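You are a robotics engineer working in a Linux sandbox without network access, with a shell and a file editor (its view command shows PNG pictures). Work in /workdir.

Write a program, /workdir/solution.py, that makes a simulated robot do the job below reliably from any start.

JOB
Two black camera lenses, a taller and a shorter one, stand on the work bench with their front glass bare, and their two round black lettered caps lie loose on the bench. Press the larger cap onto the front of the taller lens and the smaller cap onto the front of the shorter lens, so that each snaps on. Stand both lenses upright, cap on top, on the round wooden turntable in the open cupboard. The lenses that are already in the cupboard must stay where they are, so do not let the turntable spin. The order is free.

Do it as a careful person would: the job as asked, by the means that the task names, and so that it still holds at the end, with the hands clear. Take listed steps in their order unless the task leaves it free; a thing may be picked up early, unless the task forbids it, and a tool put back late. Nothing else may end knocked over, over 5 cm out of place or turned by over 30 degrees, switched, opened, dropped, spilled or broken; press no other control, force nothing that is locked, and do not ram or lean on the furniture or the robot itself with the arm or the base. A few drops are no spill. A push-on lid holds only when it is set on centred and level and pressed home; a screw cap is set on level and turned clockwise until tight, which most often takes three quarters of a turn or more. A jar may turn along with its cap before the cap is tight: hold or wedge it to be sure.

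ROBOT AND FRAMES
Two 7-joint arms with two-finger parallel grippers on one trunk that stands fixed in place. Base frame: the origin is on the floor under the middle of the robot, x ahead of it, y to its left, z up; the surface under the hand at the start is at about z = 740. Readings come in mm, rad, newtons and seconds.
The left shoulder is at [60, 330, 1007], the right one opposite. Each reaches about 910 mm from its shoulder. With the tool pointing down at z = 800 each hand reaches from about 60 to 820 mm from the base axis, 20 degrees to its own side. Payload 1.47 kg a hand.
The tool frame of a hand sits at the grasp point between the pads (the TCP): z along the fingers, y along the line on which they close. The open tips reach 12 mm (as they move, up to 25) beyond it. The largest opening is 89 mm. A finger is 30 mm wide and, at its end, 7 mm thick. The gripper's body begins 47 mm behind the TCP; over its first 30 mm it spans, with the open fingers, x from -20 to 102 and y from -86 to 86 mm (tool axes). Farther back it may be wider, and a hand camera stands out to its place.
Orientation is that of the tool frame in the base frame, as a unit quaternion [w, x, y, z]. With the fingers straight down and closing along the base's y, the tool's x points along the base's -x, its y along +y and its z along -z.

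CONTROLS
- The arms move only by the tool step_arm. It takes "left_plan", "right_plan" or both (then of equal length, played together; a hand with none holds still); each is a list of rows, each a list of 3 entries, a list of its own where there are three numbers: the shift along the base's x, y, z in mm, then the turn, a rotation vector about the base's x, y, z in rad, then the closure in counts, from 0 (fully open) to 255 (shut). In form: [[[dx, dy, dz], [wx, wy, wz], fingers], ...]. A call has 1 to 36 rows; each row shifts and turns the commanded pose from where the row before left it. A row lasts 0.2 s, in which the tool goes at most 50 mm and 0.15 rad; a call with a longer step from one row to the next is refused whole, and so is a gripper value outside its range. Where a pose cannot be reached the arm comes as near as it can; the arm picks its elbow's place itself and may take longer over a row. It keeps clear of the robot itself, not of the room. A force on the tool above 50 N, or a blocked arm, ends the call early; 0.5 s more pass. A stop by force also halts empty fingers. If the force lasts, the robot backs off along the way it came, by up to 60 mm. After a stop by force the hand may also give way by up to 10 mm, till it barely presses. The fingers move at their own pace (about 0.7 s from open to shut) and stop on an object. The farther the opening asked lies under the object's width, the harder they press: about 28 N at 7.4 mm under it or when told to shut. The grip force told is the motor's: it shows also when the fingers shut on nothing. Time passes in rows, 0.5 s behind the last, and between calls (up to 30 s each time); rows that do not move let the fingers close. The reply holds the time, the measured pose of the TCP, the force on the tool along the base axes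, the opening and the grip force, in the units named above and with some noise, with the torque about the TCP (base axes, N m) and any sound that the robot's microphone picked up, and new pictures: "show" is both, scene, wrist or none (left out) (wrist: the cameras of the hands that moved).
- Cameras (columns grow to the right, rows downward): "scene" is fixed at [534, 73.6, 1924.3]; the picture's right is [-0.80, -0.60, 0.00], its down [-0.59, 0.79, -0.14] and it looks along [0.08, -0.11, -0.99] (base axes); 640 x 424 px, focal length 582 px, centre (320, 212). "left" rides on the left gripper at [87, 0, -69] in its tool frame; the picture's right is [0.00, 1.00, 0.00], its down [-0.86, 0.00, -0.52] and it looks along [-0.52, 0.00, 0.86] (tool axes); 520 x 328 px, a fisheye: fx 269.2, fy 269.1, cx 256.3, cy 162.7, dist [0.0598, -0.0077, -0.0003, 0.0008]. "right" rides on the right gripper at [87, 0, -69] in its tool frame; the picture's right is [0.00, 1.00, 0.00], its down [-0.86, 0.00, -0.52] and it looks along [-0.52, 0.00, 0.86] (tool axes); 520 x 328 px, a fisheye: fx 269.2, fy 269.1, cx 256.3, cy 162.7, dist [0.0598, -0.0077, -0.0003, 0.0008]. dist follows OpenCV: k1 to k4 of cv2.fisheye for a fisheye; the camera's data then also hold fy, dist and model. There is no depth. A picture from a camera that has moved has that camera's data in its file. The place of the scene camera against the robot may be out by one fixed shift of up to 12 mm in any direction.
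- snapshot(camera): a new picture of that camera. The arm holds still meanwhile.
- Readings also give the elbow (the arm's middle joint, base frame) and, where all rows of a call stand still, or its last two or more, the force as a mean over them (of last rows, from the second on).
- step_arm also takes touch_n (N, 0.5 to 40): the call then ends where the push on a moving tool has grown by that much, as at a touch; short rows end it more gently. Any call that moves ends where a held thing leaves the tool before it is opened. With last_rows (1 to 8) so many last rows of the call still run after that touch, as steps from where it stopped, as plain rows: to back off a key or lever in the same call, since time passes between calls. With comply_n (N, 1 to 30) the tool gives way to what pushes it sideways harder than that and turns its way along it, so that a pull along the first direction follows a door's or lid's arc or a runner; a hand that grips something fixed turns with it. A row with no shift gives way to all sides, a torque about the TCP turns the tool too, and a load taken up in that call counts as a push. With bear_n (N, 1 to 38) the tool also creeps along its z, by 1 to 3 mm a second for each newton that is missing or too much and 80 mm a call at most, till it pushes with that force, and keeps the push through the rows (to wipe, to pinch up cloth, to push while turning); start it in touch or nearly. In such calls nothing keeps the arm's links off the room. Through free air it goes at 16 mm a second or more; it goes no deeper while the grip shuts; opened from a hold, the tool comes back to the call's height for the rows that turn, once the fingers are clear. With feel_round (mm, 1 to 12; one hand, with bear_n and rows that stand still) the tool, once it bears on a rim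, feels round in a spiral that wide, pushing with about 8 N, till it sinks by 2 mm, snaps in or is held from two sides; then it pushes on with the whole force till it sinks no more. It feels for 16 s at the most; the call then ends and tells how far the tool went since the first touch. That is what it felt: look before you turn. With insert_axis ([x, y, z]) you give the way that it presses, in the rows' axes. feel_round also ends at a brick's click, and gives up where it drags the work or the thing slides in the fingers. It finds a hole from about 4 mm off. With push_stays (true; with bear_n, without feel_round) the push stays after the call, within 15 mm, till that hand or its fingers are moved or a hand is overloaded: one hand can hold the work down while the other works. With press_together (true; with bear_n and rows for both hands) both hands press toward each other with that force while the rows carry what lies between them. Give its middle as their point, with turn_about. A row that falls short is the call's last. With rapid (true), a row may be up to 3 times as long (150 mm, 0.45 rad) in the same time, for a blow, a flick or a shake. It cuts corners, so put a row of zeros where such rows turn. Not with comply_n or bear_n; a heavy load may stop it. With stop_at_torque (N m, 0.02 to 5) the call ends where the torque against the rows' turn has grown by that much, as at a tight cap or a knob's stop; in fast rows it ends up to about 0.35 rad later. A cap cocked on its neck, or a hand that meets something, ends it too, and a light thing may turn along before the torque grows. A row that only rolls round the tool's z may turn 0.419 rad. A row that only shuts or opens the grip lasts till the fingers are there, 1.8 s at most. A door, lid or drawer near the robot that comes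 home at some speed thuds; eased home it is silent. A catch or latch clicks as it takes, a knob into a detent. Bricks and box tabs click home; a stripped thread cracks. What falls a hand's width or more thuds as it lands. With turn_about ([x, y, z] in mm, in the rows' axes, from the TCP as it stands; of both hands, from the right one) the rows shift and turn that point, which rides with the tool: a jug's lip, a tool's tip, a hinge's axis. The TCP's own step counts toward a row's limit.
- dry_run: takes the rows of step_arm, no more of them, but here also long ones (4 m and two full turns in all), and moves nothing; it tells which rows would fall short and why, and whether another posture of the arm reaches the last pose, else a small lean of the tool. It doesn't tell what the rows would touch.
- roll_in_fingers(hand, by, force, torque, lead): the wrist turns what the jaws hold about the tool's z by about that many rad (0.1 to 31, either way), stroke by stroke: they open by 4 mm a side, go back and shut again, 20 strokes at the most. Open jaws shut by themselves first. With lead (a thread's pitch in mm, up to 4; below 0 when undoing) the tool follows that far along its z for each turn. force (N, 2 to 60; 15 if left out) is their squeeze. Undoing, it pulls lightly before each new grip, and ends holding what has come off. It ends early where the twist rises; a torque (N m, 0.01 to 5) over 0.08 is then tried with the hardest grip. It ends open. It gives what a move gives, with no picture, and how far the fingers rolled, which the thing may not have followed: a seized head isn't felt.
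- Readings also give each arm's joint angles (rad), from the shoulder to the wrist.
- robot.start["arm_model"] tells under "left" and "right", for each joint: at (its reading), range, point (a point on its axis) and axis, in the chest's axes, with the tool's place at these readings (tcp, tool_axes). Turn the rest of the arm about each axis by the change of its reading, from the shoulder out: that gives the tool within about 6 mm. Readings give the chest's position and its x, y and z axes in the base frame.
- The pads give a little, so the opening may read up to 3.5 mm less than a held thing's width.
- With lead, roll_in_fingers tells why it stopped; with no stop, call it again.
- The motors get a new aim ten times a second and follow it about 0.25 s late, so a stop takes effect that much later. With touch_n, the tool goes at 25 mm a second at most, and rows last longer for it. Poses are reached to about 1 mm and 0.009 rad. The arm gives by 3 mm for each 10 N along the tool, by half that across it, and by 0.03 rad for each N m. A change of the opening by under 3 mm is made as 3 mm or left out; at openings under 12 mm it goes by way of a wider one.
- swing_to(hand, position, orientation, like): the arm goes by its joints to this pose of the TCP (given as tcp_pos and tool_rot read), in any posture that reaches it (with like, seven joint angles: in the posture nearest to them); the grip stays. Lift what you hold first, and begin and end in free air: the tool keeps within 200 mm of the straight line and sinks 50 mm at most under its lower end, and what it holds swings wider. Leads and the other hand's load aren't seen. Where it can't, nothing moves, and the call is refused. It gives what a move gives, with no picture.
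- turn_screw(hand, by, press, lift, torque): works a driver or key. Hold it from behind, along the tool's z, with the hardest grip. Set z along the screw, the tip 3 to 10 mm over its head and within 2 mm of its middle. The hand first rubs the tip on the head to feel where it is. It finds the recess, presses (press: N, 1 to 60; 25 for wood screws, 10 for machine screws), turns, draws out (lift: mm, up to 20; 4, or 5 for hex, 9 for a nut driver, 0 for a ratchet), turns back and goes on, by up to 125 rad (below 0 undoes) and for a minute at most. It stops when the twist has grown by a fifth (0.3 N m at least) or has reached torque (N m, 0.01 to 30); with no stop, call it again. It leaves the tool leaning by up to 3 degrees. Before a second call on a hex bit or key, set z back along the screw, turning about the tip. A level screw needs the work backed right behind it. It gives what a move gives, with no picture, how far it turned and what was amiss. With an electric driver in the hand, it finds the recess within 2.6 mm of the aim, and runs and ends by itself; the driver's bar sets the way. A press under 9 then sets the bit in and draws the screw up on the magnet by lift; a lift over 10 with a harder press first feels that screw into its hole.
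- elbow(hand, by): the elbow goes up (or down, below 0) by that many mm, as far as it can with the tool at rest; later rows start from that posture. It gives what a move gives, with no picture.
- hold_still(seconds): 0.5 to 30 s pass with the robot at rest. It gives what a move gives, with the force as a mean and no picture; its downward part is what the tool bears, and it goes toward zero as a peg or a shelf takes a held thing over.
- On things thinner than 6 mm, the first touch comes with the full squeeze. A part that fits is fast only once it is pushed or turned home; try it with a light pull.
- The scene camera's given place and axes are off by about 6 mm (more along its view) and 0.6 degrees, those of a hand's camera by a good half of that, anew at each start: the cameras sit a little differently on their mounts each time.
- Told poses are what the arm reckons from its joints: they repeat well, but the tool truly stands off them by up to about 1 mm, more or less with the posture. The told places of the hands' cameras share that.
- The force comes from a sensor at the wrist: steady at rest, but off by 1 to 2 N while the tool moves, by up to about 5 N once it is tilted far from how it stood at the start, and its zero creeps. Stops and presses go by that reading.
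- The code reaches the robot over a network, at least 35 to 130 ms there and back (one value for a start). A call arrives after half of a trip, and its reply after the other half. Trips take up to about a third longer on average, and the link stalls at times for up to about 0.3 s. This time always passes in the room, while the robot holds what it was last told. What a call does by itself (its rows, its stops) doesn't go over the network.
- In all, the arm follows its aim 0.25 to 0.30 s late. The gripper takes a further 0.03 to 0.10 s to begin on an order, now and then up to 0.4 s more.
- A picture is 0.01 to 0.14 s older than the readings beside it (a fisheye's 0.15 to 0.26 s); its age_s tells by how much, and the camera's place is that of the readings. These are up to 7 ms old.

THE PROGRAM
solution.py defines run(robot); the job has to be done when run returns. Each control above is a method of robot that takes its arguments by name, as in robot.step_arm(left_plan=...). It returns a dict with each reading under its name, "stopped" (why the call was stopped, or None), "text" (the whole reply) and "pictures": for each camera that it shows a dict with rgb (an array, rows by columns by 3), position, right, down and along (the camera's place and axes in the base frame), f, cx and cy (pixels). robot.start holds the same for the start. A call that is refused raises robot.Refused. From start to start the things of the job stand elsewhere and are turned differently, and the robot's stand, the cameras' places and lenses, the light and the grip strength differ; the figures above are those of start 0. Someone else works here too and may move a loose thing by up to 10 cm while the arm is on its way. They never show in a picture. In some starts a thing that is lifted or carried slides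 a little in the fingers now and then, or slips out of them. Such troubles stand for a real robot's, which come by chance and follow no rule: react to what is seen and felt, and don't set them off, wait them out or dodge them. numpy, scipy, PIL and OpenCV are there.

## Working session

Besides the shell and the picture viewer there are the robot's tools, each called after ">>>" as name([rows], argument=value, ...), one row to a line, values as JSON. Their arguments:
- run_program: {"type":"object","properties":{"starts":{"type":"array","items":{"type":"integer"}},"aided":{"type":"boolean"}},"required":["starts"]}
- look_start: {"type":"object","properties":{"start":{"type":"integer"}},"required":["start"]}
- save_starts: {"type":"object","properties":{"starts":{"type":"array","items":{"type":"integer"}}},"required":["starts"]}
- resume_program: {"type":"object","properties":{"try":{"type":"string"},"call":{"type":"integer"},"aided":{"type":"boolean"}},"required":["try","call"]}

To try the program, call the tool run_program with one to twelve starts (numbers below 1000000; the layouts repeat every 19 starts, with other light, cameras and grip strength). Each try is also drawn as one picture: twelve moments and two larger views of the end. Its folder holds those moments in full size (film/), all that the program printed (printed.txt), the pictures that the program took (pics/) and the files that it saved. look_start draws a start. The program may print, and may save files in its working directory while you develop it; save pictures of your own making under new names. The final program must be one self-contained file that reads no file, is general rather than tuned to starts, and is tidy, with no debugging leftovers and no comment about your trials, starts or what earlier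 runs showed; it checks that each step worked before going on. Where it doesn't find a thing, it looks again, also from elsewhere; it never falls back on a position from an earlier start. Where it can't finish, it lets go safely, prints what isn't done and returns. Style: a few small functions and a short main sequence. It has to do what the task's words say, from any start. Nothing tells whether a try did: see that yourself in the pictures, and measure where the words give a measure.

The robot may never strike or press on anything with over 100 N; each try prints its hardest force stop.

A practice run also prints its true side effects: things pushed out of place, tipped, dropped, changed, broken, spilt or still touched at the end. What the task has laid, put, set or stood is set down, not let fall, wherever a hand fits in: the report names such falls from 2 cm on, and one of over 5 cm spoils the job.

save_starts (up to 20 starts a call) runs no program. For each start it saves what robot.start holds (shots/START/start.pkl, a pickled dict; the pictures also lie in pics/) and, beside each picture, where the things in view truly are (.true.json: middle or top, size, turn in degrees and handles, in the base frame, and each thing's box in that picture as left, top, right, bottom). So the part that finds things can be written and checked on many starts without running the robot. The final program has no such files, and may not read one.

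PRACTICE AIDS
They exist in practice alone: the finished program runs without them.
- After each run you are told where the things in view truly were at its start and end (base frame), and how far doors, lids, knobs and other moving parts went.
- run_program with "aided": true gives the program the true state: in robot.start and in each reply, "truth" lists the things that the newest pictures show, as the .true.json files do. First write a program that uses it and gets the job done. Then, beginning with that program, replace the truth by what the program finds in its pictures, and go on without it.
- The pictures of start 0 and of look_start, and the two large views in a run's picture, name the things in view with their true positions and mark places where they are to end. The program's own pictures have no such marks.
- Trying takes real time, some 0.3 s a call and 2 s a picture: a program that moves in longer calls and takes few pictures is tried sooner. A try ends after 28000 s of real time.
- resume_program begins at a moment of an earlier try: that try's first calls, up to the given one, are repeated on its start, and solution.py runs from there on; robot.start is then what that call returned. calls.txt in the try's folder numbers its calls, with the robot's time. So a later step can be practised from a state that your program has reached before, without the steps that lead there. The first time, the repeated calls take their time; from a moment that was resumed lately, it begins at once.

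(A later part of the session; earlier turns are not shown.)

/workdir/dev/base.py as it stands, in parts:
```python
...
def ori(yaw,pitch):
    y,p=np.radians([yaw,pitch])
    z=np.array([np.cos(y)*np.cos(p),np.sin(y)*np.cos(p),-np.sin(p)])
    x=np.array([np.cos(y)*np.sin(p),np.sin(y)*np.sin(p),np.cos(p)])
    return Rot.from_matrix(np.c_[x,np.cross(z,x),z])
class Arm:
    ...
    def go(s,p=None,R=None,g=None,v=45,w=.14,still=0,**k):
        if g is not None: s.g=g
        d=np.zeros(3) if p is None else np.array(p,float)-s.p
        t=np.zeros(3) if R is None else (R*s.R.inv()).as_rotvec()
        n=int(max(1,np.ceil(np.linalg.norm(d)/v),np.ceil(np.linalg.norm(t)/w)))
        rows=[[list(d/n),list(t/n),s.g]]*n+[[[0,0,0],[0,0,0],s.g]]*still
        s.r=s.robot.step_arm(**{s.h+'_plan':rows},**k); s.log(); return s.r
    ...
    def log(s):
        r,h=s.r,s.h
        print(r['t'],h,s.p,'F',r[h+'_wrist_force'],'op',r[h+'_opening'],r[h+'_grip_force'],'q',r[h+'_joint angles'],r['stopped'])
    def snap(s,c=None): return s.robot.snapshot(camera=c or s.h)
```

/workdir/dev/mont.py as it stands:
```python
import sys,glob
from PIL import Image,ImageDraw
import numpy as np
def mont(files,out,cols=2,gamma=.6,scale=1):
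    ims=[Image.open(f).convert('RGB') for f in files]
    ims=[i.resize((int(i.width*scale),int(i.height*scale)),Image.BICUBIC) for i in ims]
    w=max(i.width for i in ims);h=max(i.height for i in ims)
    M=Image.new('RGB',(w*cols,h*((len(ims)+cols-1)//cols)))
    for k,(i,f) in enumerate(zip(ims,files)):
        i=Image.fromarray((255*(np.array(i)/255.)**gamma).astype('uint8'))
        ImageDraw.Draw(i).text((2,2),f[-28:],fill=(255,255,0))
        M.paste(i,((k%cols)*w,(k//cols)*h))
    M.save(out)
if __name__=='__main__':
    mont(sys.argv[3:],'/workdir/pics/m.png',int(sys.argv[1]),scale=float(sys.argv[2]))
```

View /workdir/pics/m.png

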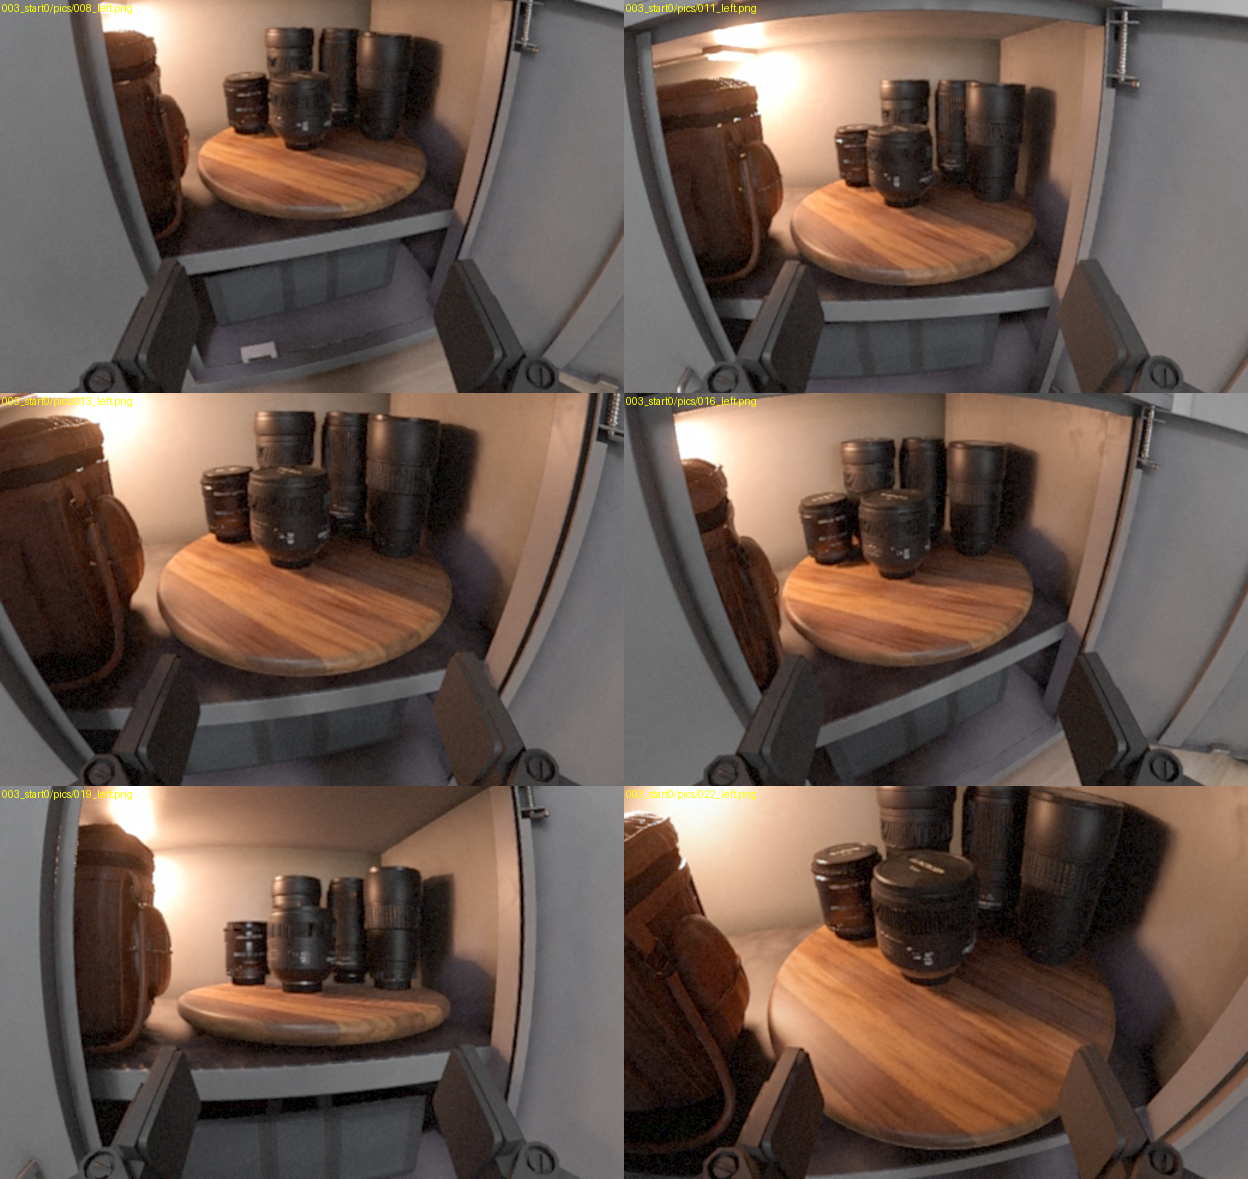

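```bash
cd /workdir; cat dev/base.py > solution.py; cat >> solution.py <<'E'
def run(robot):
    L,R=Arm(robot,'left'),Arm(robot,'right')
    r=R.go([250,-330,1280])
    L.go([400,150,1150],ori(-90,90)); L.go(None,ori(0,90))
    L.go([400,260,790])
    for g in [0,40,72,130,200,255]:
        L.go([400,260,775],g=g,still=4)
        r=L.go([400,260,745],v=1.5,touch_n=3); print(r['text'][-300:] if g==0 else '')
        L.r=robot.hold_still(seconds=.5); L.log()
        L.go([400,260,775])
    L.go([400,260,900],g=0)
    th={}
    for p,y,pi in [([368,80,800],0,90),([390,-60,800],0,90),([400,0,900],0,90),([530,120,890],0,90),([530,-20,890],0,90),([530,-20,850],0,90),([530,0,950],0,90),([420,0,900],-20,40),([460,0,790],-20,35),([430,0,900],-20,35),([430,150,900],-20,35),([450,150,800],-20,35)]:
        L.go(p,ori(y,pi),still=2); r=L.snap()
        for t in r.get('truth',[]): th[t['name']]=t
    for t in th.values(): print(t['name'],t.get('centre'),t.get('size'))
E
```

```text
(no output)
```

>>> run_program(starts=[1], aided=true)

```text
start 1: the program ran to its end; ended at 73 s after 53 calls; force stops 0; side effects: none; picture: runs/004_start1/film.png
truly, at the start (base frame, mm): ultra-wide lens middle [530.0, -20.0, 771.0], turned -90.0 degrees; wide-angle lens middle [530.0, 120.0, 792.0], turned -90.0 degrees; turntable platter top [991.0, 1.0, 983.0], turned -90.0 degrees; cupboard wing latch middle [540.0, -345.0, 1172.0], turned to 90.0 degrees (shut 0.0, open 90.0)
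truly, at the end (base frame, mm): 
truly, parts that move: cupboard wing latch turns from 0 (shut) to 90 (open) degrees: 90 at the start, 90 to 90 on the way, 90 at the end; wide-angle lens focus ring turns from 0 (shut) to 120 (open) degrees: 0 at the start, 0 to 0 on the way, 0 at the end; ultra-wide lens focus ring turns from 0 (shut) to 120 (open) degrees: 0 at the start, 0 to 0 on the way, 0 at the end; grey filter case lid turns from 0 (shut) to 125 (open) degrees: -0 at the start, -0 to -0 on the way, -0 at the end; left cupboard door turns from 0 (shut) to 125 (open) degrees: 0 at the start, 0 to 0 on the way, 0 at the end; ultra-wide lens aperture ring turns from 0 (shut) to 51 (open) degrees: 0 at the start, 0 to 0 on the way, 0 at the end; right cupboard door turns from 0 (shut) to 128 (open) degrees: 128 at the start, 128 to 128 on the way, 128 at the end; red card case lid turns from 0 (shut) to 125 (open) degrees: -0 at the start, -0 to -0 on the way, -0 at the end
, 0.394, 0.202] None
49.7 left [399.1 260.3 774.9] F [-0.2, -0.1, -0.6] op 0.0 22.5 q [0.274, 0.009, -0.07, 2.698, -0.003, 0.431, 0.208] None
50.9 left [400.5 259.6 900.5] F [0.0, -0.1, -0.5] op 88.8 0.0 q [0.264, -0.332, -0.058, 2.581, -0.028, 0.885, 0.229] None
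52.9 left [367.7  80.2 799.5] F [-0.5, 0.2, -0.5] op 88.8 0.1 q [0.456, 0.075, 0.222, 2.508, -0.021, 0.565, 0.696] None
54.8 left [390.  -59.8 799.7] F [-0.3, 0.2, -0.6] op 88.8 0.1 q [0.628, 0.387, 0.25, 2.068, -0.154, 0.703, 0.981] None
56.5 left [400.3   0.3 900.6] F [-0.1, -0.2, -0.2] op 88.8 0.0 q [0.513, 0.094, 0.26, 2.133, -0.024, 0.918, 0.78] None
58.4 left [529.8 120.1 889.5] F [-0.3, 0.1, -0.5] op 88.8 0.2 q [0.318, 0.236, 0.112, 1.981, -0.037, 0.932, 0.449] None
60.4 left [530.3 -20.4 889.6] F [-0.1, 0.0, -0.5] op 88.8 0.1 q [0.494, 0.463, 0.175, 1.658, -0.084, 1.026, 0.693] None
61.7 left [529.8 -20.1 850.1] F [-0.3, -0.1, -0.5] op 88.8 0.1 q [0.503, 0.513, 0.164, 1.698, -0.103, 0.939, 0.707] None
63.4 left [530.1   0.4 950. ] F [-0.4, 0.0, -0.4] op 88.8 0.0 q [0.469, 0.367, 0.171, 1.618, -0.07, 1.162, 0.656] None
65.9 left [420.8  -0.7 900.5] F [-0.2, 0.7, -0.7] op 88.8 0.0 q [0.543, -0.058, 0.211, 2.484, -1.918, 0.318, 2.213] None
67.7 left [459.7  -0.3 790.1] F [0.0, 0.9, -0.8] op 88.8 0.1 q [0.534, 0.335, 0.239, 2.384, -2.45, 0.623, 2.728] None
69.4 left [429.5  -0.  899.9] F [0.2, 0.8, -1.2] op 88.8 0.1 q [0.529, -0.04, 0.244, 2.485, -2.143, 0.393, 2.442] None
71.3 left [430.6 150.8 900. ] F [0.1, 0.8, -1.0] op 88.8 0.1 q [0.572, -0.311, -0.154, 2.716, -2.763, 0.248, 2.779] None
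73.2 left [449.4 149.1 799.3] F [0.1, 0.6, -0.8] op 88.8 0.1 q [0.408, 0.08, 0.056, 2.695, -2.965, 0.597, 3.058] None
ultra-wide lens [530.0, -20.0, 771.0] [67.0, 67.0, 52.0]
wide-angle lens [530.0, 120.0, 792.0] [78.0, 78.0, 94.0]
turntable platter None [300.0, 300.0]
ultra-wide lens front cap [351.0, -100.0, 744.0] [64.0, 64.0, 8.0]
ultra-wide lens focus ring [530.0, -20.0, 787.0] None
ultra-wide lens aperture ring [530.0, -20.0, 760.0] None
wide-angle lens front cap [331.0, 80.0, 744.0] [74.0, 74.0, 8.0]
wide-angle lens focus ring [530.0, 120.0, 804.0] None
rear lens cap [530.0, 120.0, 747.0] [53.0, 52.0, 14.0]
cupboard wing latch [540.0, -345.0, 1172.0] None
camera battery [506.0, -391.0, 750.0] [39.0, 20.0, 56.0]
right cupboard door [646.0, -255.0, 990.0] None
nylon gear bag [936.0, 42.0, 821.0] None
red card case [594.0, -395.0, 746.0] [85.0, 62.0, 12.0]
red card case lid [594.0, -395.0, 754.0] None
```

```bash
cd /workdir; sed -n 4,36p runs/004_start1/printed.txt | sed 's/ q \[[^]]*\]//' | cut -c1-220; python3 dev/mont.py 3 1 $(ls runs/004_start1/pics/*left.png | tail -12)
```

```text
10.0 left [399.1 259.8 789. ] F [-0.3, -0.1, 0.1] op 88.8 0.1 None
11.7 left [400.  259.4 774.6] F [-0.2, 0.4, 0.2] op 88.8 0.2 None
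15.7 left [400.4 259.5 752.4] F [-0.6, 0.3, 0.7] op 88.8 0.3 stopped in row 17 (left hand): the force on the tool changed by as much as was asked; the commanded pose now lies on the row's line, as far along as the tool g
bout the tool's z of: [3.316, -2.967]
chest position: [-0.1, -0.2, 1006.9]
chest axes: [[1.0, 0.0, 0.0], [0.0, 1.0, 0.0], [0.0, 0.0, 1.0]]
stopped in row 17 (left hand): the force on the tool changed by as much as was asked; the commanded pose now lies on the row's line, as far along as the tool got
16.8 left [400.4 259.5 752.4] F [-0.6, 0.1, 0.5] op 88.8 0.0 None
17.6 left [399.1 260.6 775. ] F [-0.3, 0.3, 0.3] op 88.8 0.0 None
19.2 left [401.2 259.6 775.4] F [-0.6, 0.1, -0.1] op 74.8 0.1 None
22.6 left [398.9 260.1 757.4] F [-0.2, 0.0, 0.0] op 74.8 0.6 stopped in row 14 (left hand): the force on the tool changed by as much as was asked; the commanded pose now lies on the row's line, as far along as the tool g

23.7 left [398.9 260.1 757.4] F [-0.3, 0.2, -0.1] op 74.8 0.1 None
24.6 left [400.2 259.  775. ] F [0.1, 0.0, 0.0] op 74.8 0.1 None
26.2 left [400.2 260.8 775. ] F [-0.2, 0.1, -0.1] op 64.0 0.1 None
29.2 left [400.2 260.8 760.4] F [-0.4, 0.2, 0.0] op 64.0 0.0 stopped in row 12 (left hand): the force on the tool changed by as much as was asked; the commanded pose now lies on the row's line, as far along as the tool g

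30.4 left [400.2 260.8 760.4] F [-0.3, 0.1, -0.2] op 64.0 0.1 None
31.2 left [399.3 260.  774.7] F [-0.6, 0.0, 0.0] op 64.0 0.0 None
33.0 left [400.7 259.1 775.1] F [-0.2, 0.1, -0.3] op 44.0 0.1 None
35.6 left [400.9 259.1 763.7] F [-0.2, 0.3, 0.2] op 44.0 0.1 stopped in row 10 (left hand): the force on the tool changed by as much as was asked; the commanded pose now lies on the row's line, as far along as the tool g

36.8 left [400.8 259.2 763.7] F [-0.2, 0.2, 0.2] op 44.0 0.7 None
37.6 left [400.  261.3 775.1] F [-0.1, 0.1, -0.1] op 44.0 0.0 None
39.2 left [400.3 259.5 775.2] F [-0.1, 0.4, -0.2] op 18.8 0.0 None
41.5 left [400.4 259.5 765.3] F [0.0, 0.1, -0.1] op 18.8 0.1 stopped in row 9 (left hand): the force on the tool changed by as much as was asked; the commanded pose now lies on the row's line, as far along as the tool go

42.6 left [400.4 259.5 765.3] F [0.0, 0.1, -0.3] op 18.8 0.1 None
43.5 left [399.3 260.1 774.6] F [0.0, 0.0, -0.5] op 18.8 0.0 None
45.3 left [400.1 259.5 775.6] F [-0.1, -0.1, -0.3] op 0.0 22.0 None
47.8 left [400.5 259.5 764.4] F [-0.1, -0.1, 0.0] op 0.0 22.5 stopped in row 10 (left hand): the force on the tool changed by as much as was asked; the commanded pose now lies on the row's line, as far along as the tool 

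48.9 left [400.5 259.6 764.4] F [-0.2, -0.1, -0.2] op 0.0 22.4 None
```

View /workdir/pics/m.png

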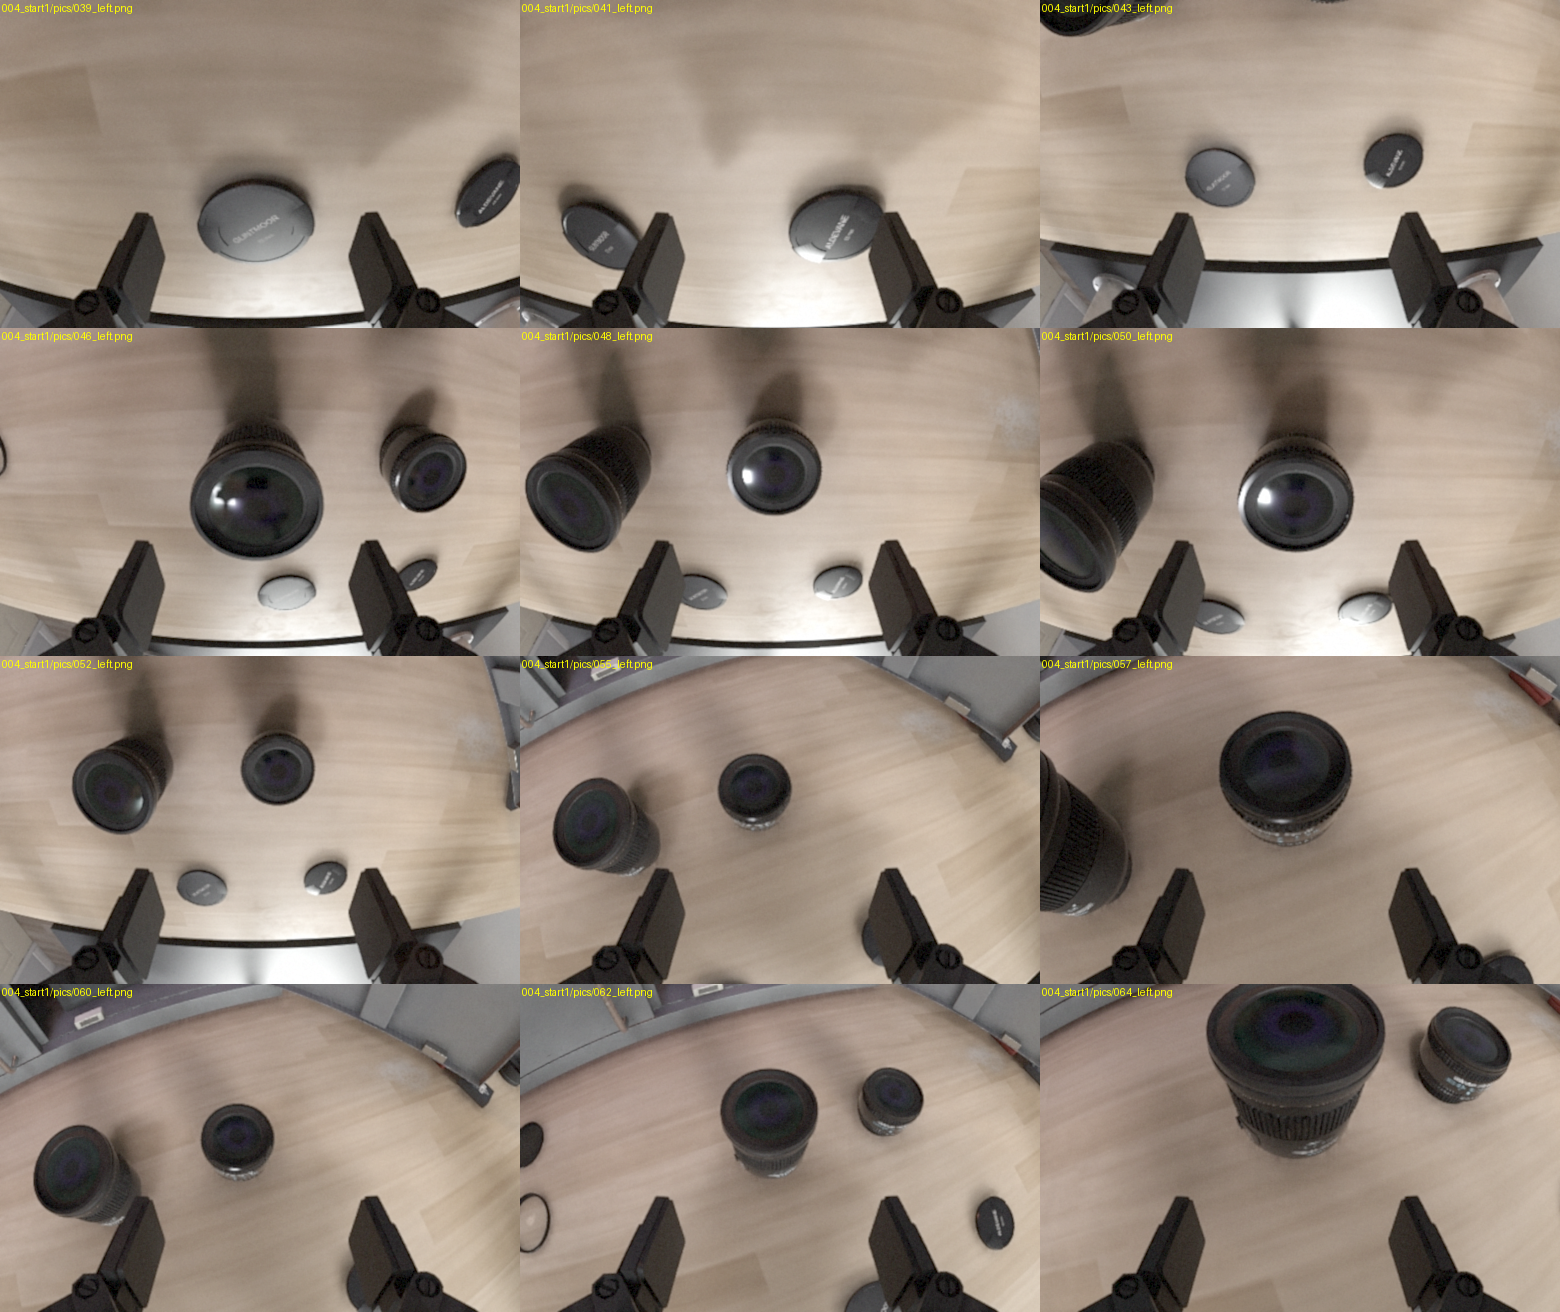

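```bash
cd /workdir; cat >> dev/base.py <<'E'
    def fine(s,p,R,n=4):
        for i in range(n):
            s.go(p,R,still=1)
            e=np.array(p)-s.p; a=(R*s.R.inv()).as_rotvec()
            print('   err',e,a*1000)
            if np.abs(e).max()<.3 and np.abs(a).max()<.004: break
def extra(r):
    for l in r['text'].split('\n'):
        if not l.startswith(('t:','left_','right_','chest','left joints','right joints')): print('    >>',l[:250])
def truth(r,*names):
    for t in r.get('truth',[]):
        if t['name'] in names: print('    T',t['name'],t['centre'],t.get('tilt'),t.get('foot_top_z'),t.get('yaw'))
E
sed -i "s/,'q',r\[h+'_joint angles'\],r\['stopped'\])/,'M',r[h+'_wrist_torque'],(r['stopped'] or '')[:20])/" dev/base.py
cat dev/base.py > solution.py; cat >> solution.py <<'E'
def run(robot):
    L,R=Arm(robot,'left'),Arm(robot,'right')
    r=R.go([250,-330,1280])
    L.go([400,150,1150],ori(-90,90)); D=ori(0,90); L.go(None,D)
    for name,c,l,top,d,tip in [('wide-angle lens',[331,80],[530,120],839,74,17.6),('ultra-wide lens',[351,-100],[530,-20],797,64,20.2)]:
        N=(name,name+' front cap')
        L.go(c+[900],D,g=max(0,round(255*(1-(d+14)/89)))); L.go(c+[790],D); truth(L.snap(),*N)
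        L.fine(c+[740+4+tip],D)
        extra(L.go(g=round(255*(1-(d-4)/89)),still=3)); truth(L.snap(),*N)
        L.go(c+[900],D); truth(L.snap(),*N)
        L.go(l+[900],D); truth(L.snap(),*N)
        L.fine(l+[top+4+tip+8],D); truth(L.snap(),*N)
        extra(L.go(L.p-[0,0,15],v=1,touch_n=3)); truth(L.snap(),*N)
        extra(L.go(still=3,bear_n=8)); truth(L.snap(),*N)
        extra(L.go(still=3,bear_n=36)); truth(L.snap(),*N)
        L.r=robot.hold_still(seconds=.5); L.log()
        extra(L.go(g=0,still=3)); L.go(l+[900],D); truth(L.snap(),*N)
        L.go(l+[top+40],g=255,still=3)
        extra(L.go(L.p-[0,0,15],v=1,touch_n=3))
        extra(L.go(still=3,bear_n=36))
        L.go(l+[900],D);L.go(g=0,still=3); truth(L.snap(),*N)
E
```

```text
(no output)
```

>>> run_program(starts=[1], aided=true)

```text
start 1: the program ran to its end; ended at 82 s after 67 calls; force stops 0; side effects: none; picture: runs/005_start1/film.png
truly, at the start (base frame, mm): ultra-wide lens middle [530.0, -20.0, 771.0], turned -90.0 degrees; wide-angle lens middle [530.0, 120.0, 792.0], turned -90.0 degrees; turntable platter top [991.0, 1.0, 983.0], turned -90.0 degrees; cupboard wing latch middle [540.0, -345.0, 1172.0], turned to 90.0 degrees (shut 0.0, open 90.0)
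truly, at the end (base frame, mm): ultra-wide lens middle [537.0, -27.0, 771.0], turned -89.0 degrees; wide-angle lens middle [536.0, 117.0, 792.0], turned -89.0 degrees; turntable platter top [991.0, 1.0, 983.0], turned -90.0 degrees; ultra-wide lens front cap middle [537.0, -27.0, 799.0], turned -88.0 degrees; ultra-wide lens focus ring middle [537.0, -27.0, 787.0], turned to 0.0 degrees (shut 0.0, open 120.0); ultra-wide lens aperture ring middle [537.0, -27.0, 760.0], turned to 0.0 degrees (shut 0.0, open 51.0); wide-angle lens front cap middle [536.0, 117.0, 841.0], turned -87.0 degrees; wide-angle lens focus ring middle [536.0, 117.0, 804.0], turned to 0.0 degrees (shut 0.0, open 120.0); rear lens cap middle [536.0, 117.0, 747.0], turned -89.0 degrees; right cupboard door middle [646.0, -255.0, 990.0], turned to 128.0 degrees (shut 0.0, open 128.0); cupboard wing latch middle [540.0, -345.0, 1172.0], turned to 90.0 degrees (shut 0.0, open 90.0); camera battery middle [506.0, -391.0, 750.0], turned -70.0 degrees; red card case lid middle [594.0, -395.0, 754.0], turned to -0.0 degrees (shut 0.0, open 125.0); nylon gear bag middle [936.0, 42.0, 821.0]
truly, parts that move: cupboard wing latch turns from 0 (shut) to 90 (open) degrees: 90 at the start, 90 to 90 on the way, 90 at the end; wide-angle lens focus ring turns from 0 (shut) to 120 (open) degrees: 0 at the start, 0 to 0 on the way, 0 at the end; ultra-wide lens focus ring turns from 0 (shut) to 120 (open) degrees: 0 at the start, 0 to 0 on the way, 0 at the end; right cupboard door turns from 0 (shut) to 128 (open) degrees: 128 at the start, 128 to 128 on the way, 128 at the end; ultra-wide lens aperture ring turns from 0 (shut) to 51 (open) degrees: 0 at the start, 0 to 0 on the way, 0 at the end; camera power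 dial turns from 0 (shut) to 45 (open) degrees: 0 at the start, 0 to 0 on the way, 0 at the end; red card case lid turns from 0 (shut) to 125 (open) degrees: -0 at the start, -0 to -0 on the way, -0 at the end
.01, -0.06, 0.0] 
   err [-0.3 -0.4 -0.4] [-2. -4.  2.]
59.9 left [529.6 -20.6 828.4] F [-0.3, 0.1, -0.9] op 64.0 17.9 M [-0.02, -0.04, 0.01] 
   err [0.4 0.6 0.8] [2. 4. 2.]
61.0 left [529.9 -19.3 829.5] F [-0.3, -0.2, -0.9] op 64.0 18.5 M [0.02, -0.04, 0.01] 
   err [ 0.1 -0.7 -0.3] [2. 4. 2.]
    T ultra-wide lens [530.0, -20.0, 771.0] 0 [745.0, 797.0] -90.0
    T ultra-wide lens front cap [531.0, -20.0, 809.0] 1 [805.0, 814.0] -90.0
64.1 left [530.2 -19.6 820.3] F [-0.2, -0.1, 0.1] op 64.0 18.0 M [0.0, -0.03, 0.01] stopped in row 12 (l
    >> stopped in row 12 (left hand): the force on the tool changed by as much as was asked; the commanded pose now lies on the row's line, as far along as the tool got
    T ultra-wide lens [531.0, -20.0, 771.0] 0 [744.0, 797.0] -90.0
    T ultra-wide lens front cap [531.0, -20.0, 800.0] 0 [795.0, 805.0] -90.0
65.6 left [531.3 -20.  819.9] F [-2.0, 1.1, 8.5] op 64.0 18.8 M [0.15, -0.01, 0.01] 
    T ultra-wide lens [531.0, -20.0, 771.0] 0 [744.0, 797.0] -90.0
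    T ultra-wide lens front cap [532.0, -21.0, 800.0] 0 [795.0, 804.0] -90.0
67.1 left [535.1 -24.2 814.8] F [-6.5, 4.5, 29.8] op 64.0 17.8 M [-0.33, 0.06, -0.04] 
    T ultra-wide lens [534.0, -24.0, 771.0] 2 [743.0, 799.0] -89.0
    T ultra-wide lens front cap [534.0, -25.0, 801.0] 1 [796.0, 805.0] -88.0
68.3 left [536.  -24.9 814.9] F [-5.0, 2.9, 29.1] op 64.0 16.7 M [-0.37, 0.12, -0.06] 
70.8 left [535.8 -24.5 815.9] F [-0.1, 0.3, -0.3] op 88.8 0.0 M [-0.06, -0.02, 0.02] 
71.8 left [524.1 -15.  876.6] F [-0.3, 0.4, -1.1] op 88.8 0.0 M [-0.04, -0.04, 0.01] 
    T ultra-wide lens [535.0, -25.0, 771.0] 0 [745.0, 797.0] -89.0
    T ultra-wide lens front cap [534.0, -25.0, 800.0] 0 [796.0, 804.0] -88.0
73.4 left [530.1 -19.6 837.6] F [-0.4, -0.2, -0.4] op 0.0 23.2 M [0.03, -0.06, 0.01] 
76.4 left [531.  -20.5 828.7] F [-0.5, 0.4, 0.6] op 0.0 23.1 M [-0.04, -0.05, 0.0] stopped in row 12 (l
    >> stopped in row 12 (left hand): the force on the tool changed by as much as was asked; the commanded pose now lies on the row's line, as far along as the tool got
77.8 left [533.3 -23.  826.9] F [-7.6, 5.6, 29.4] op 0.0 22.3 M [0.1, 0.15, -0.02] 
    >> heard: snap
79.6 left [526.8 -17.1 878. ] F [-0.2, 0.0, -0.6] op 0.0 22.3 M [-0.01, -0.02, 0.01] 
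81.6 left [526.9 -17.  877.9] F [-0.1, 0.0, -0.6] op 88.8 0.1 M [-0.01, -0.02, 0.01] 
    T ultra-wide lens [537.0, -27.0, 771.0] 0 [745.0, 797.0] -89.0
    T ultra-wide lens front cap [537.0, -27.0, 799.0] 0 [795.0, 803.0] -88.0
```

```bash
cd /workdir; cat $(ls -d runs/* | tail -1)/printed.txt | tail -n +6
```

```text
    T wide-angle lens [530.0, 120.0, 792.0] 0 [744.0, 839.0] -90.0
    T wide-angle lens front cap [331.0, 80.0, 744.0] 0 [740.0, 748.0] -90.0
11.8 left [331.4  79.7 761.5] F [-0.7, 0.0, 0.2] op 88.8 0.1 M [0.0, -0.11, 0.0] 
   err [-0.4  0.3  0.1] [-0.  4.  2.]
12.8 left [331.5  79.8 761.8] F [-0.6, 0.1, 0.2] op 88.8 0.0 M [-0.01, -0.1, 0.0] 
   err [-0.5  0.2 -0.2] [-0.  4.  2.]
13.9 left [330.6  80.3 761.8] F [-0.3, 0.0, 0.1] op 88.8 0.2 M [-0.01, -0.04, 0.0] 
   err [ 0.4 -0.3 -0.2] [-6. -4. -6.]
14.9 left [330.6  80.4 760.8] F [-0.2, 0.0, -0.1] op 88.8 0.0 M [-0.01, -0.04, 0.0] 
   err [ 0.4 -0.4  0.8] [ 8. -2.  2.]
16.7 left [330.7  80.3 761.1] F [-0.1, 0.2, 0.5] op 73.6 18.2 M [-0.03, -0.04, 0.01] 
    T wide-angle lens [530.0, 120.0, 792.0] 0 [744.0, 839.0] -90.0
    T wide-angle lens front cap [331.0, 80.0, 744.0] 0 [740.0, 748.0] -90.0
18.4 left [331.   80.7 900. ] F [-0.5, -0.2, -0.7] op 73.6 18.2 M [0.01, -0.08, 0.0] 
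20.9 left [530.3 118.5 900.1] F [0.0, 0.2, -0.1] op 73.6 18.4 M [-0.03, 0.0, 0.0] 
22.8 left [530.7 120.8 868.9] F [0.0, 0.1, -0.4] op 73.6 18.6 M [-0.04, 0.01, 0.0] 
   err [-0.7 -0.8 -0.3] [-0. -2.  4.]
23.8 left [530.1 119.9 868.8] F [0.0, 0.1, -0.3] op 73.6 18.3 M [-0.02, 0.0, 0.0] 
   err [-0.1  0.1 -0.2] [-2. -2.  4.]
27.2 left [530.  119.9 858.5] F [-0.1, 0.3, 0.6] op 73.6 18.6 M [-0.06, -0.02, 0.01] stopped in row 13 (l
    >> stopped in row 13 (left hand): the force on the tool changed by as much as was asked; the commanded pose now lies on the row's line, as far along as the tool got
28.7 left [530.7 119.7 858.3] F [-1.1, 0.9, 7.9] op 73.6 18.5 M [0.0, 0.05, 0.0] 
30.2 left [534.5 117.3 854.9] F [-8.4, 3.7, 33.5] op 74.0 17.3 M [0.38, 0.06, 0.07] 
31.4 left [535.5 117.5 855.2] F [-6.2, 3.2, 32.6] op 73.6 16.8 M [0.29, 0.04, 0.03] 
34.0 left [535.6 117.  856.4] F [-0.2, 0.2, -0.3] op 88.4 0.0 M [-0.05, -0.03, 0.01] 
34.9 left [524.3 123.  877.1] F [-0.5, 0.1, -0.2] op 88.4 0.0 M [-0.02, -0.05, 0.0] 
36.4 left [529.2 119.7 878.8] F [-0.3, 0.5, -0.4] op 0.0 20.9 M [-0.07, -0.05, 0.01] 
39.3 left [530.3 119.4 870.6] F [-0.6, 0.3, 0.9] op 0.0 21.4 M [-0.05, -0.09, 0.01] stopped in row 12 (l
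    >> stopped in row 12 (left hand): the force on the tool changed by as much as was asked; the commanded pose now lies on the row's line, as far along as the tool got
40.7 left [532.6 116.8 868.9] F [-9.8, 2.6, 32.9] op 0.0 21.6 M [0.12, 0.31, 0.03] 
    >> heard: snap
41.5 left [526.4 123.2 879.4] F [-0.2, -0.1, -0.3] op 0.0 21.5 M [0.01, -0.03, 0.01] 
43.6 left [526.8 123.1 879.3] F [-0.2, 0.3, -0.5] op 88.8 0.0 M [-0.05, -0.03, 0.01] 
45.7 left [ 351.2 -100.2  899.8] F [-0.1, 0.4, -0.6] op 77.6 0.0 M [-0.06, -0.03, 0.0] 
47.1 left [350.6 -99.7 790.2] F [-0.4, 0.0, -0.1] op 77.6 0.0 M [-0.02, -0.05, 0.01] 
48.2 left [ 351.1 -100.6  764.6] F [-0.2, 0.0, -0.5] op 77.6 0.1 M [0.0, -0.03, 0.01] 
   err [-0.1  0.6 -0.4] [ 4.  6. -6.]
49.2 left [ 351.  -100.2  764.5] F [-0.2, -0.3, -0.3] op 77.6 0.0 M [0.03, -0.04, 0.01] 
   err [ 0.   0.2 -0.3] [ 0. -2. -4.]
51.0 left [ 350.9 -100.2  764.5] F [-0.2, -0.4, -0.1] op 64.0 18.3 M [0.04, -0.03, 0.01] 
    T ultra-wide lens [530.0, -20.0, 771.0] 0 [745.0, 797.0] -90.0
    T ultra-wide lens front cap [351.0, -100.0, 744.0] 0 [740.0, 749.0] -90.0
53.3 left [351.  -99.5 898.8] F [-0.5, -0.1, -0.7] op 64.0 18.6 M [0.01, -0.07, 0.01] 
    T ultra-wide lens [530.0, -20.0, 771.0] 0 [745.0, 797.0] -90.0
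    T ultra-wide lens front cap [351.0, -100.0, 878.0] 0 [874.0, 883.0] -90.0
55.8 left [529.2 -20.6 901. ] F [-0.2, -0.1, -0.6] op 64.0 18.6 M [0.0, -0.04, 0.01] 
    T ultra-wide lens [530.0, -20.0, 771.0] 0 [745.0, 797.0] -90.0
    T ultra-wide lens front cap [530.0, -21.0, 881.0] 0 [876.0, 885.0] -90.0
57.9 left [530.4 -19.5 829. ] F [-0.5, 0.2, -0.3] op 64.0 18.2 M [-0.03, -0.08, 0.01] 
   err [-0.4 -0.5  0.2] [-2. -4. -6.]
58.9 left [530.3 -19.6 829.6] F [-0.4, 0.0, -0.5] op 64.0 17.9 M [0.01, -0.06, 0.0] 
   err [-0.3 -0.4 -0.4] [-2. -4.  2.]
59.9 left [529.6 -20.6 828.4] F [-0.3, 0.1, -0.9] op 64.0 17.9 M [-0.02, -0.04, 0.01] 
   err [0.4 0.6 0.8] [2. 4. 2.]
61.0 left [529.9 -19.3 829.5] F [-0.3, -0.2, -0.9] op 64.0 18.5 M [0.02, -0.04, 0.01] 
   err [ 0.1 -0.7 -0.3] [2. 4. 2.]
    T ultra-wide lens [530.0, -20.0, 771.0] 0 [745.0, 797.0] -90.0
    T ultra-wide lens front cap [531.0, -20.0, 809.0] 1 [805.0, 814.0] -90.0
64.1 left [530.2 -19.6 820.3] F [-0.2, -0.1, 0.1] op 64.0 18.0 M [0.0, -0.03, 0.01] stopped in row 12 (l
    >> stopped in row 12 (left hand): the force on the tool changed by as much as was asked; the commanded pose now lies on the row's line, as far along as the tool got
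    T ultra-wide lens [531.0, -20.0, 771.0] 0 [744.0, 797.0] -90.0
    T ultra-wide lens front cap [531.0, -20.0, 800.0] 0 [795.0, 805.0] -90.0
65.6 left [531.3 -20.  819.9] F [-2.0, 1.1, 8.5] op 64.0 18.8 M [0.15, -0.01, 0.01] 
    T ultra-wide lens [531.0, -20.0, 771.0] 0 [744.0, 797.0] -90.0
    T ultra-wide lens front cap [532.0, -21.0, 800.0] 0 [795.0, 804.0] -90.0
67.1 left [535.1 -24.2 814.8] F [-6.5, 4.5, 29.8] op 64.0 17.8 M [-0.33, 0.06, -0.04] 
    T ultra-wide lens [534.0, -24.0, 771.0] 2 [743.0, 799.0] -89.0
    T ultra-wide lens front cap [534.0, -25.0, 801.0] 1 [796.0, 805.0] -88.0
68.3 left [536.  -24.9 814.9] F [-5.0, 2.9, 29.1] op 64.0 16.7 M [-0.37, 0.12, -0.06] 
70.8 left [535.8 -24.5 815.9] F [-0.1, 0.3, -0.3] op 88.8 0.0 M [-0.06, -0.02, 0.02] 
71.8 left [524.1 -15.  876.6] F [-0.3, 0.4, -1.1] op 88.8 0.0 M [-0.04, -0.04, 0.01] 
    T ultra-wide lens [535.0, -25.0, 771.0] 0 [745.0, 797.0] -89.0
    T ultra-wide lens front cap [534.0, -25.0, 800.0] 0 [796.0, 804.0] -88.0
73.4 left [530.1 -19.6 837.6] F [-0.4, -0.2, -0.4] op 0.0 23.2 M [0.03, -0.06, 0.01] 
76.4 left [531.  -20.5 828.7] F [-0.5, 0.4, 0.6] op 0.0 23.1 M [-0.04, -0.05, 0.0] stopped in row 12 (l
    >> stopped in row 12 (left hand): the force on the tool changed by as much as was asked; the commanded pose now lies on the row's line, as far along as the tool got
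77.8 left [533.3 -23.  826.9] F [-7.6, 5.6, 29.4] op 0.0 22.3 M [0.1, 0.15, -0.02] 
    >> heard: snap
79.6 left [526.8 -17.1 878. ] F [-0.2, 0.0, -0.6] op 0.0 22.3 M [-0.01, -0.02, 0.01] 
81.6 left [526.9 -17.  877.9] F [-0.1, 0.0, -0.6] op 88.8 0.1 M [-0.01, -0.02, 0.01] 
    T ultra-wide lens [537.0, -27.0, 771.0] 0 [745.0, 797.0] -89.0
    T ultra-wide lens front cap [537.0, -27.0, 799.0] 0 [795.0, 803.0] -88.0
```

```bash
cd /workdir; cat > dev/cam.py <<'E'
import numpy as np,json,cv2
from PIL import Image
def load(f):
    p=json.load(open(f[:-4]+'.json')); p={k:(np.array(v) if isinstance(v,list) else v) for k,v in p.items()}
    p['rgb']=np.array(Image.open(f).convert('RGB')); return p
def project(p,P):
    q=(np.asarray(P,float)-p['position'])@np.array([p['right'],p['down'],p['along']]).T
    x,y,z=q[...,0],q[...,1],q[...,2]
    if 'dist' in p:
        r=np.hypot(x,y)+1e-9;t=np.arctan2(r,z);k=p['dist']
        s=t*(1+k[0]*t**2+k[1]*t**4+k[2]*t**6+k[3]*t**8)/r
    else: s=1/z
    return np.stack([p['cx']+p['f']*x*s,p['cy']+p.get('fy',p['f'])*y*s],-1)
def sample(p,P):
    uv=project(p,P).astype('f4'); return cv2.remap(p['rgb'],uv[...,0],uv[...,1],cv2.INTER_CUBIC)
def gam(i,g=.55): return (255*(i/255.)**g).astype('u1')
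E
cat > dev/t1.py <<'E'
from cam import *
out=[]
for f in ['011','019']:
    p=load(f'/workdir/runs/003_start0/pics/{f}_left.png')
    Y,Z=np.meshgrid(np.arange(280,-200,-1.),np.arange(1260,900,-1.))
    im=gam(sample(p,np.stack([Y*0+781,Y,Z],-1)))
    for y in range(-200,280,50): cv2.line(im,(280-y,170),(280-y,190),(0,255,0)); cv2.putText(im,str(y),(280-y,200),0,.35,(0,255,0))
    for z in range(900,1260,50): cv2.line(im,(290,1260-z),(330,1260-z),(0,255,0)); cv2.putText(im,str(z),(332,1260-z),0,.35,(0,255,0))
    out.append(im)
top=np.hstack(out)
out=[]
for f,c in [('064',(530,120)),('064',(530,-20))]:
    p=load(f'/workdir/runs/004_start1/pics/{f}_left.png')
    uv=project(p,[*c,790 if c[1]>0 else 770]).astype(int); h=100 if c[1]>0 else 60
    im=cv2.copyMakeBorder(p['rgb'],100,100,100,100,0)[uv[1]+100-h:uv[1]+100+h,uv[0]+100-h:uv[0]+100+h]
    out.append(gam(cv2.resize(im,(480,480),interpolation=cv2.INTER_CUBIC),.45))
Image.fromarray(np.vstack([top,np.hstack(out)])).save('/workdir/pics/m.png')
E
cd dev; python3 t1.py
```

```text
(no output)
```

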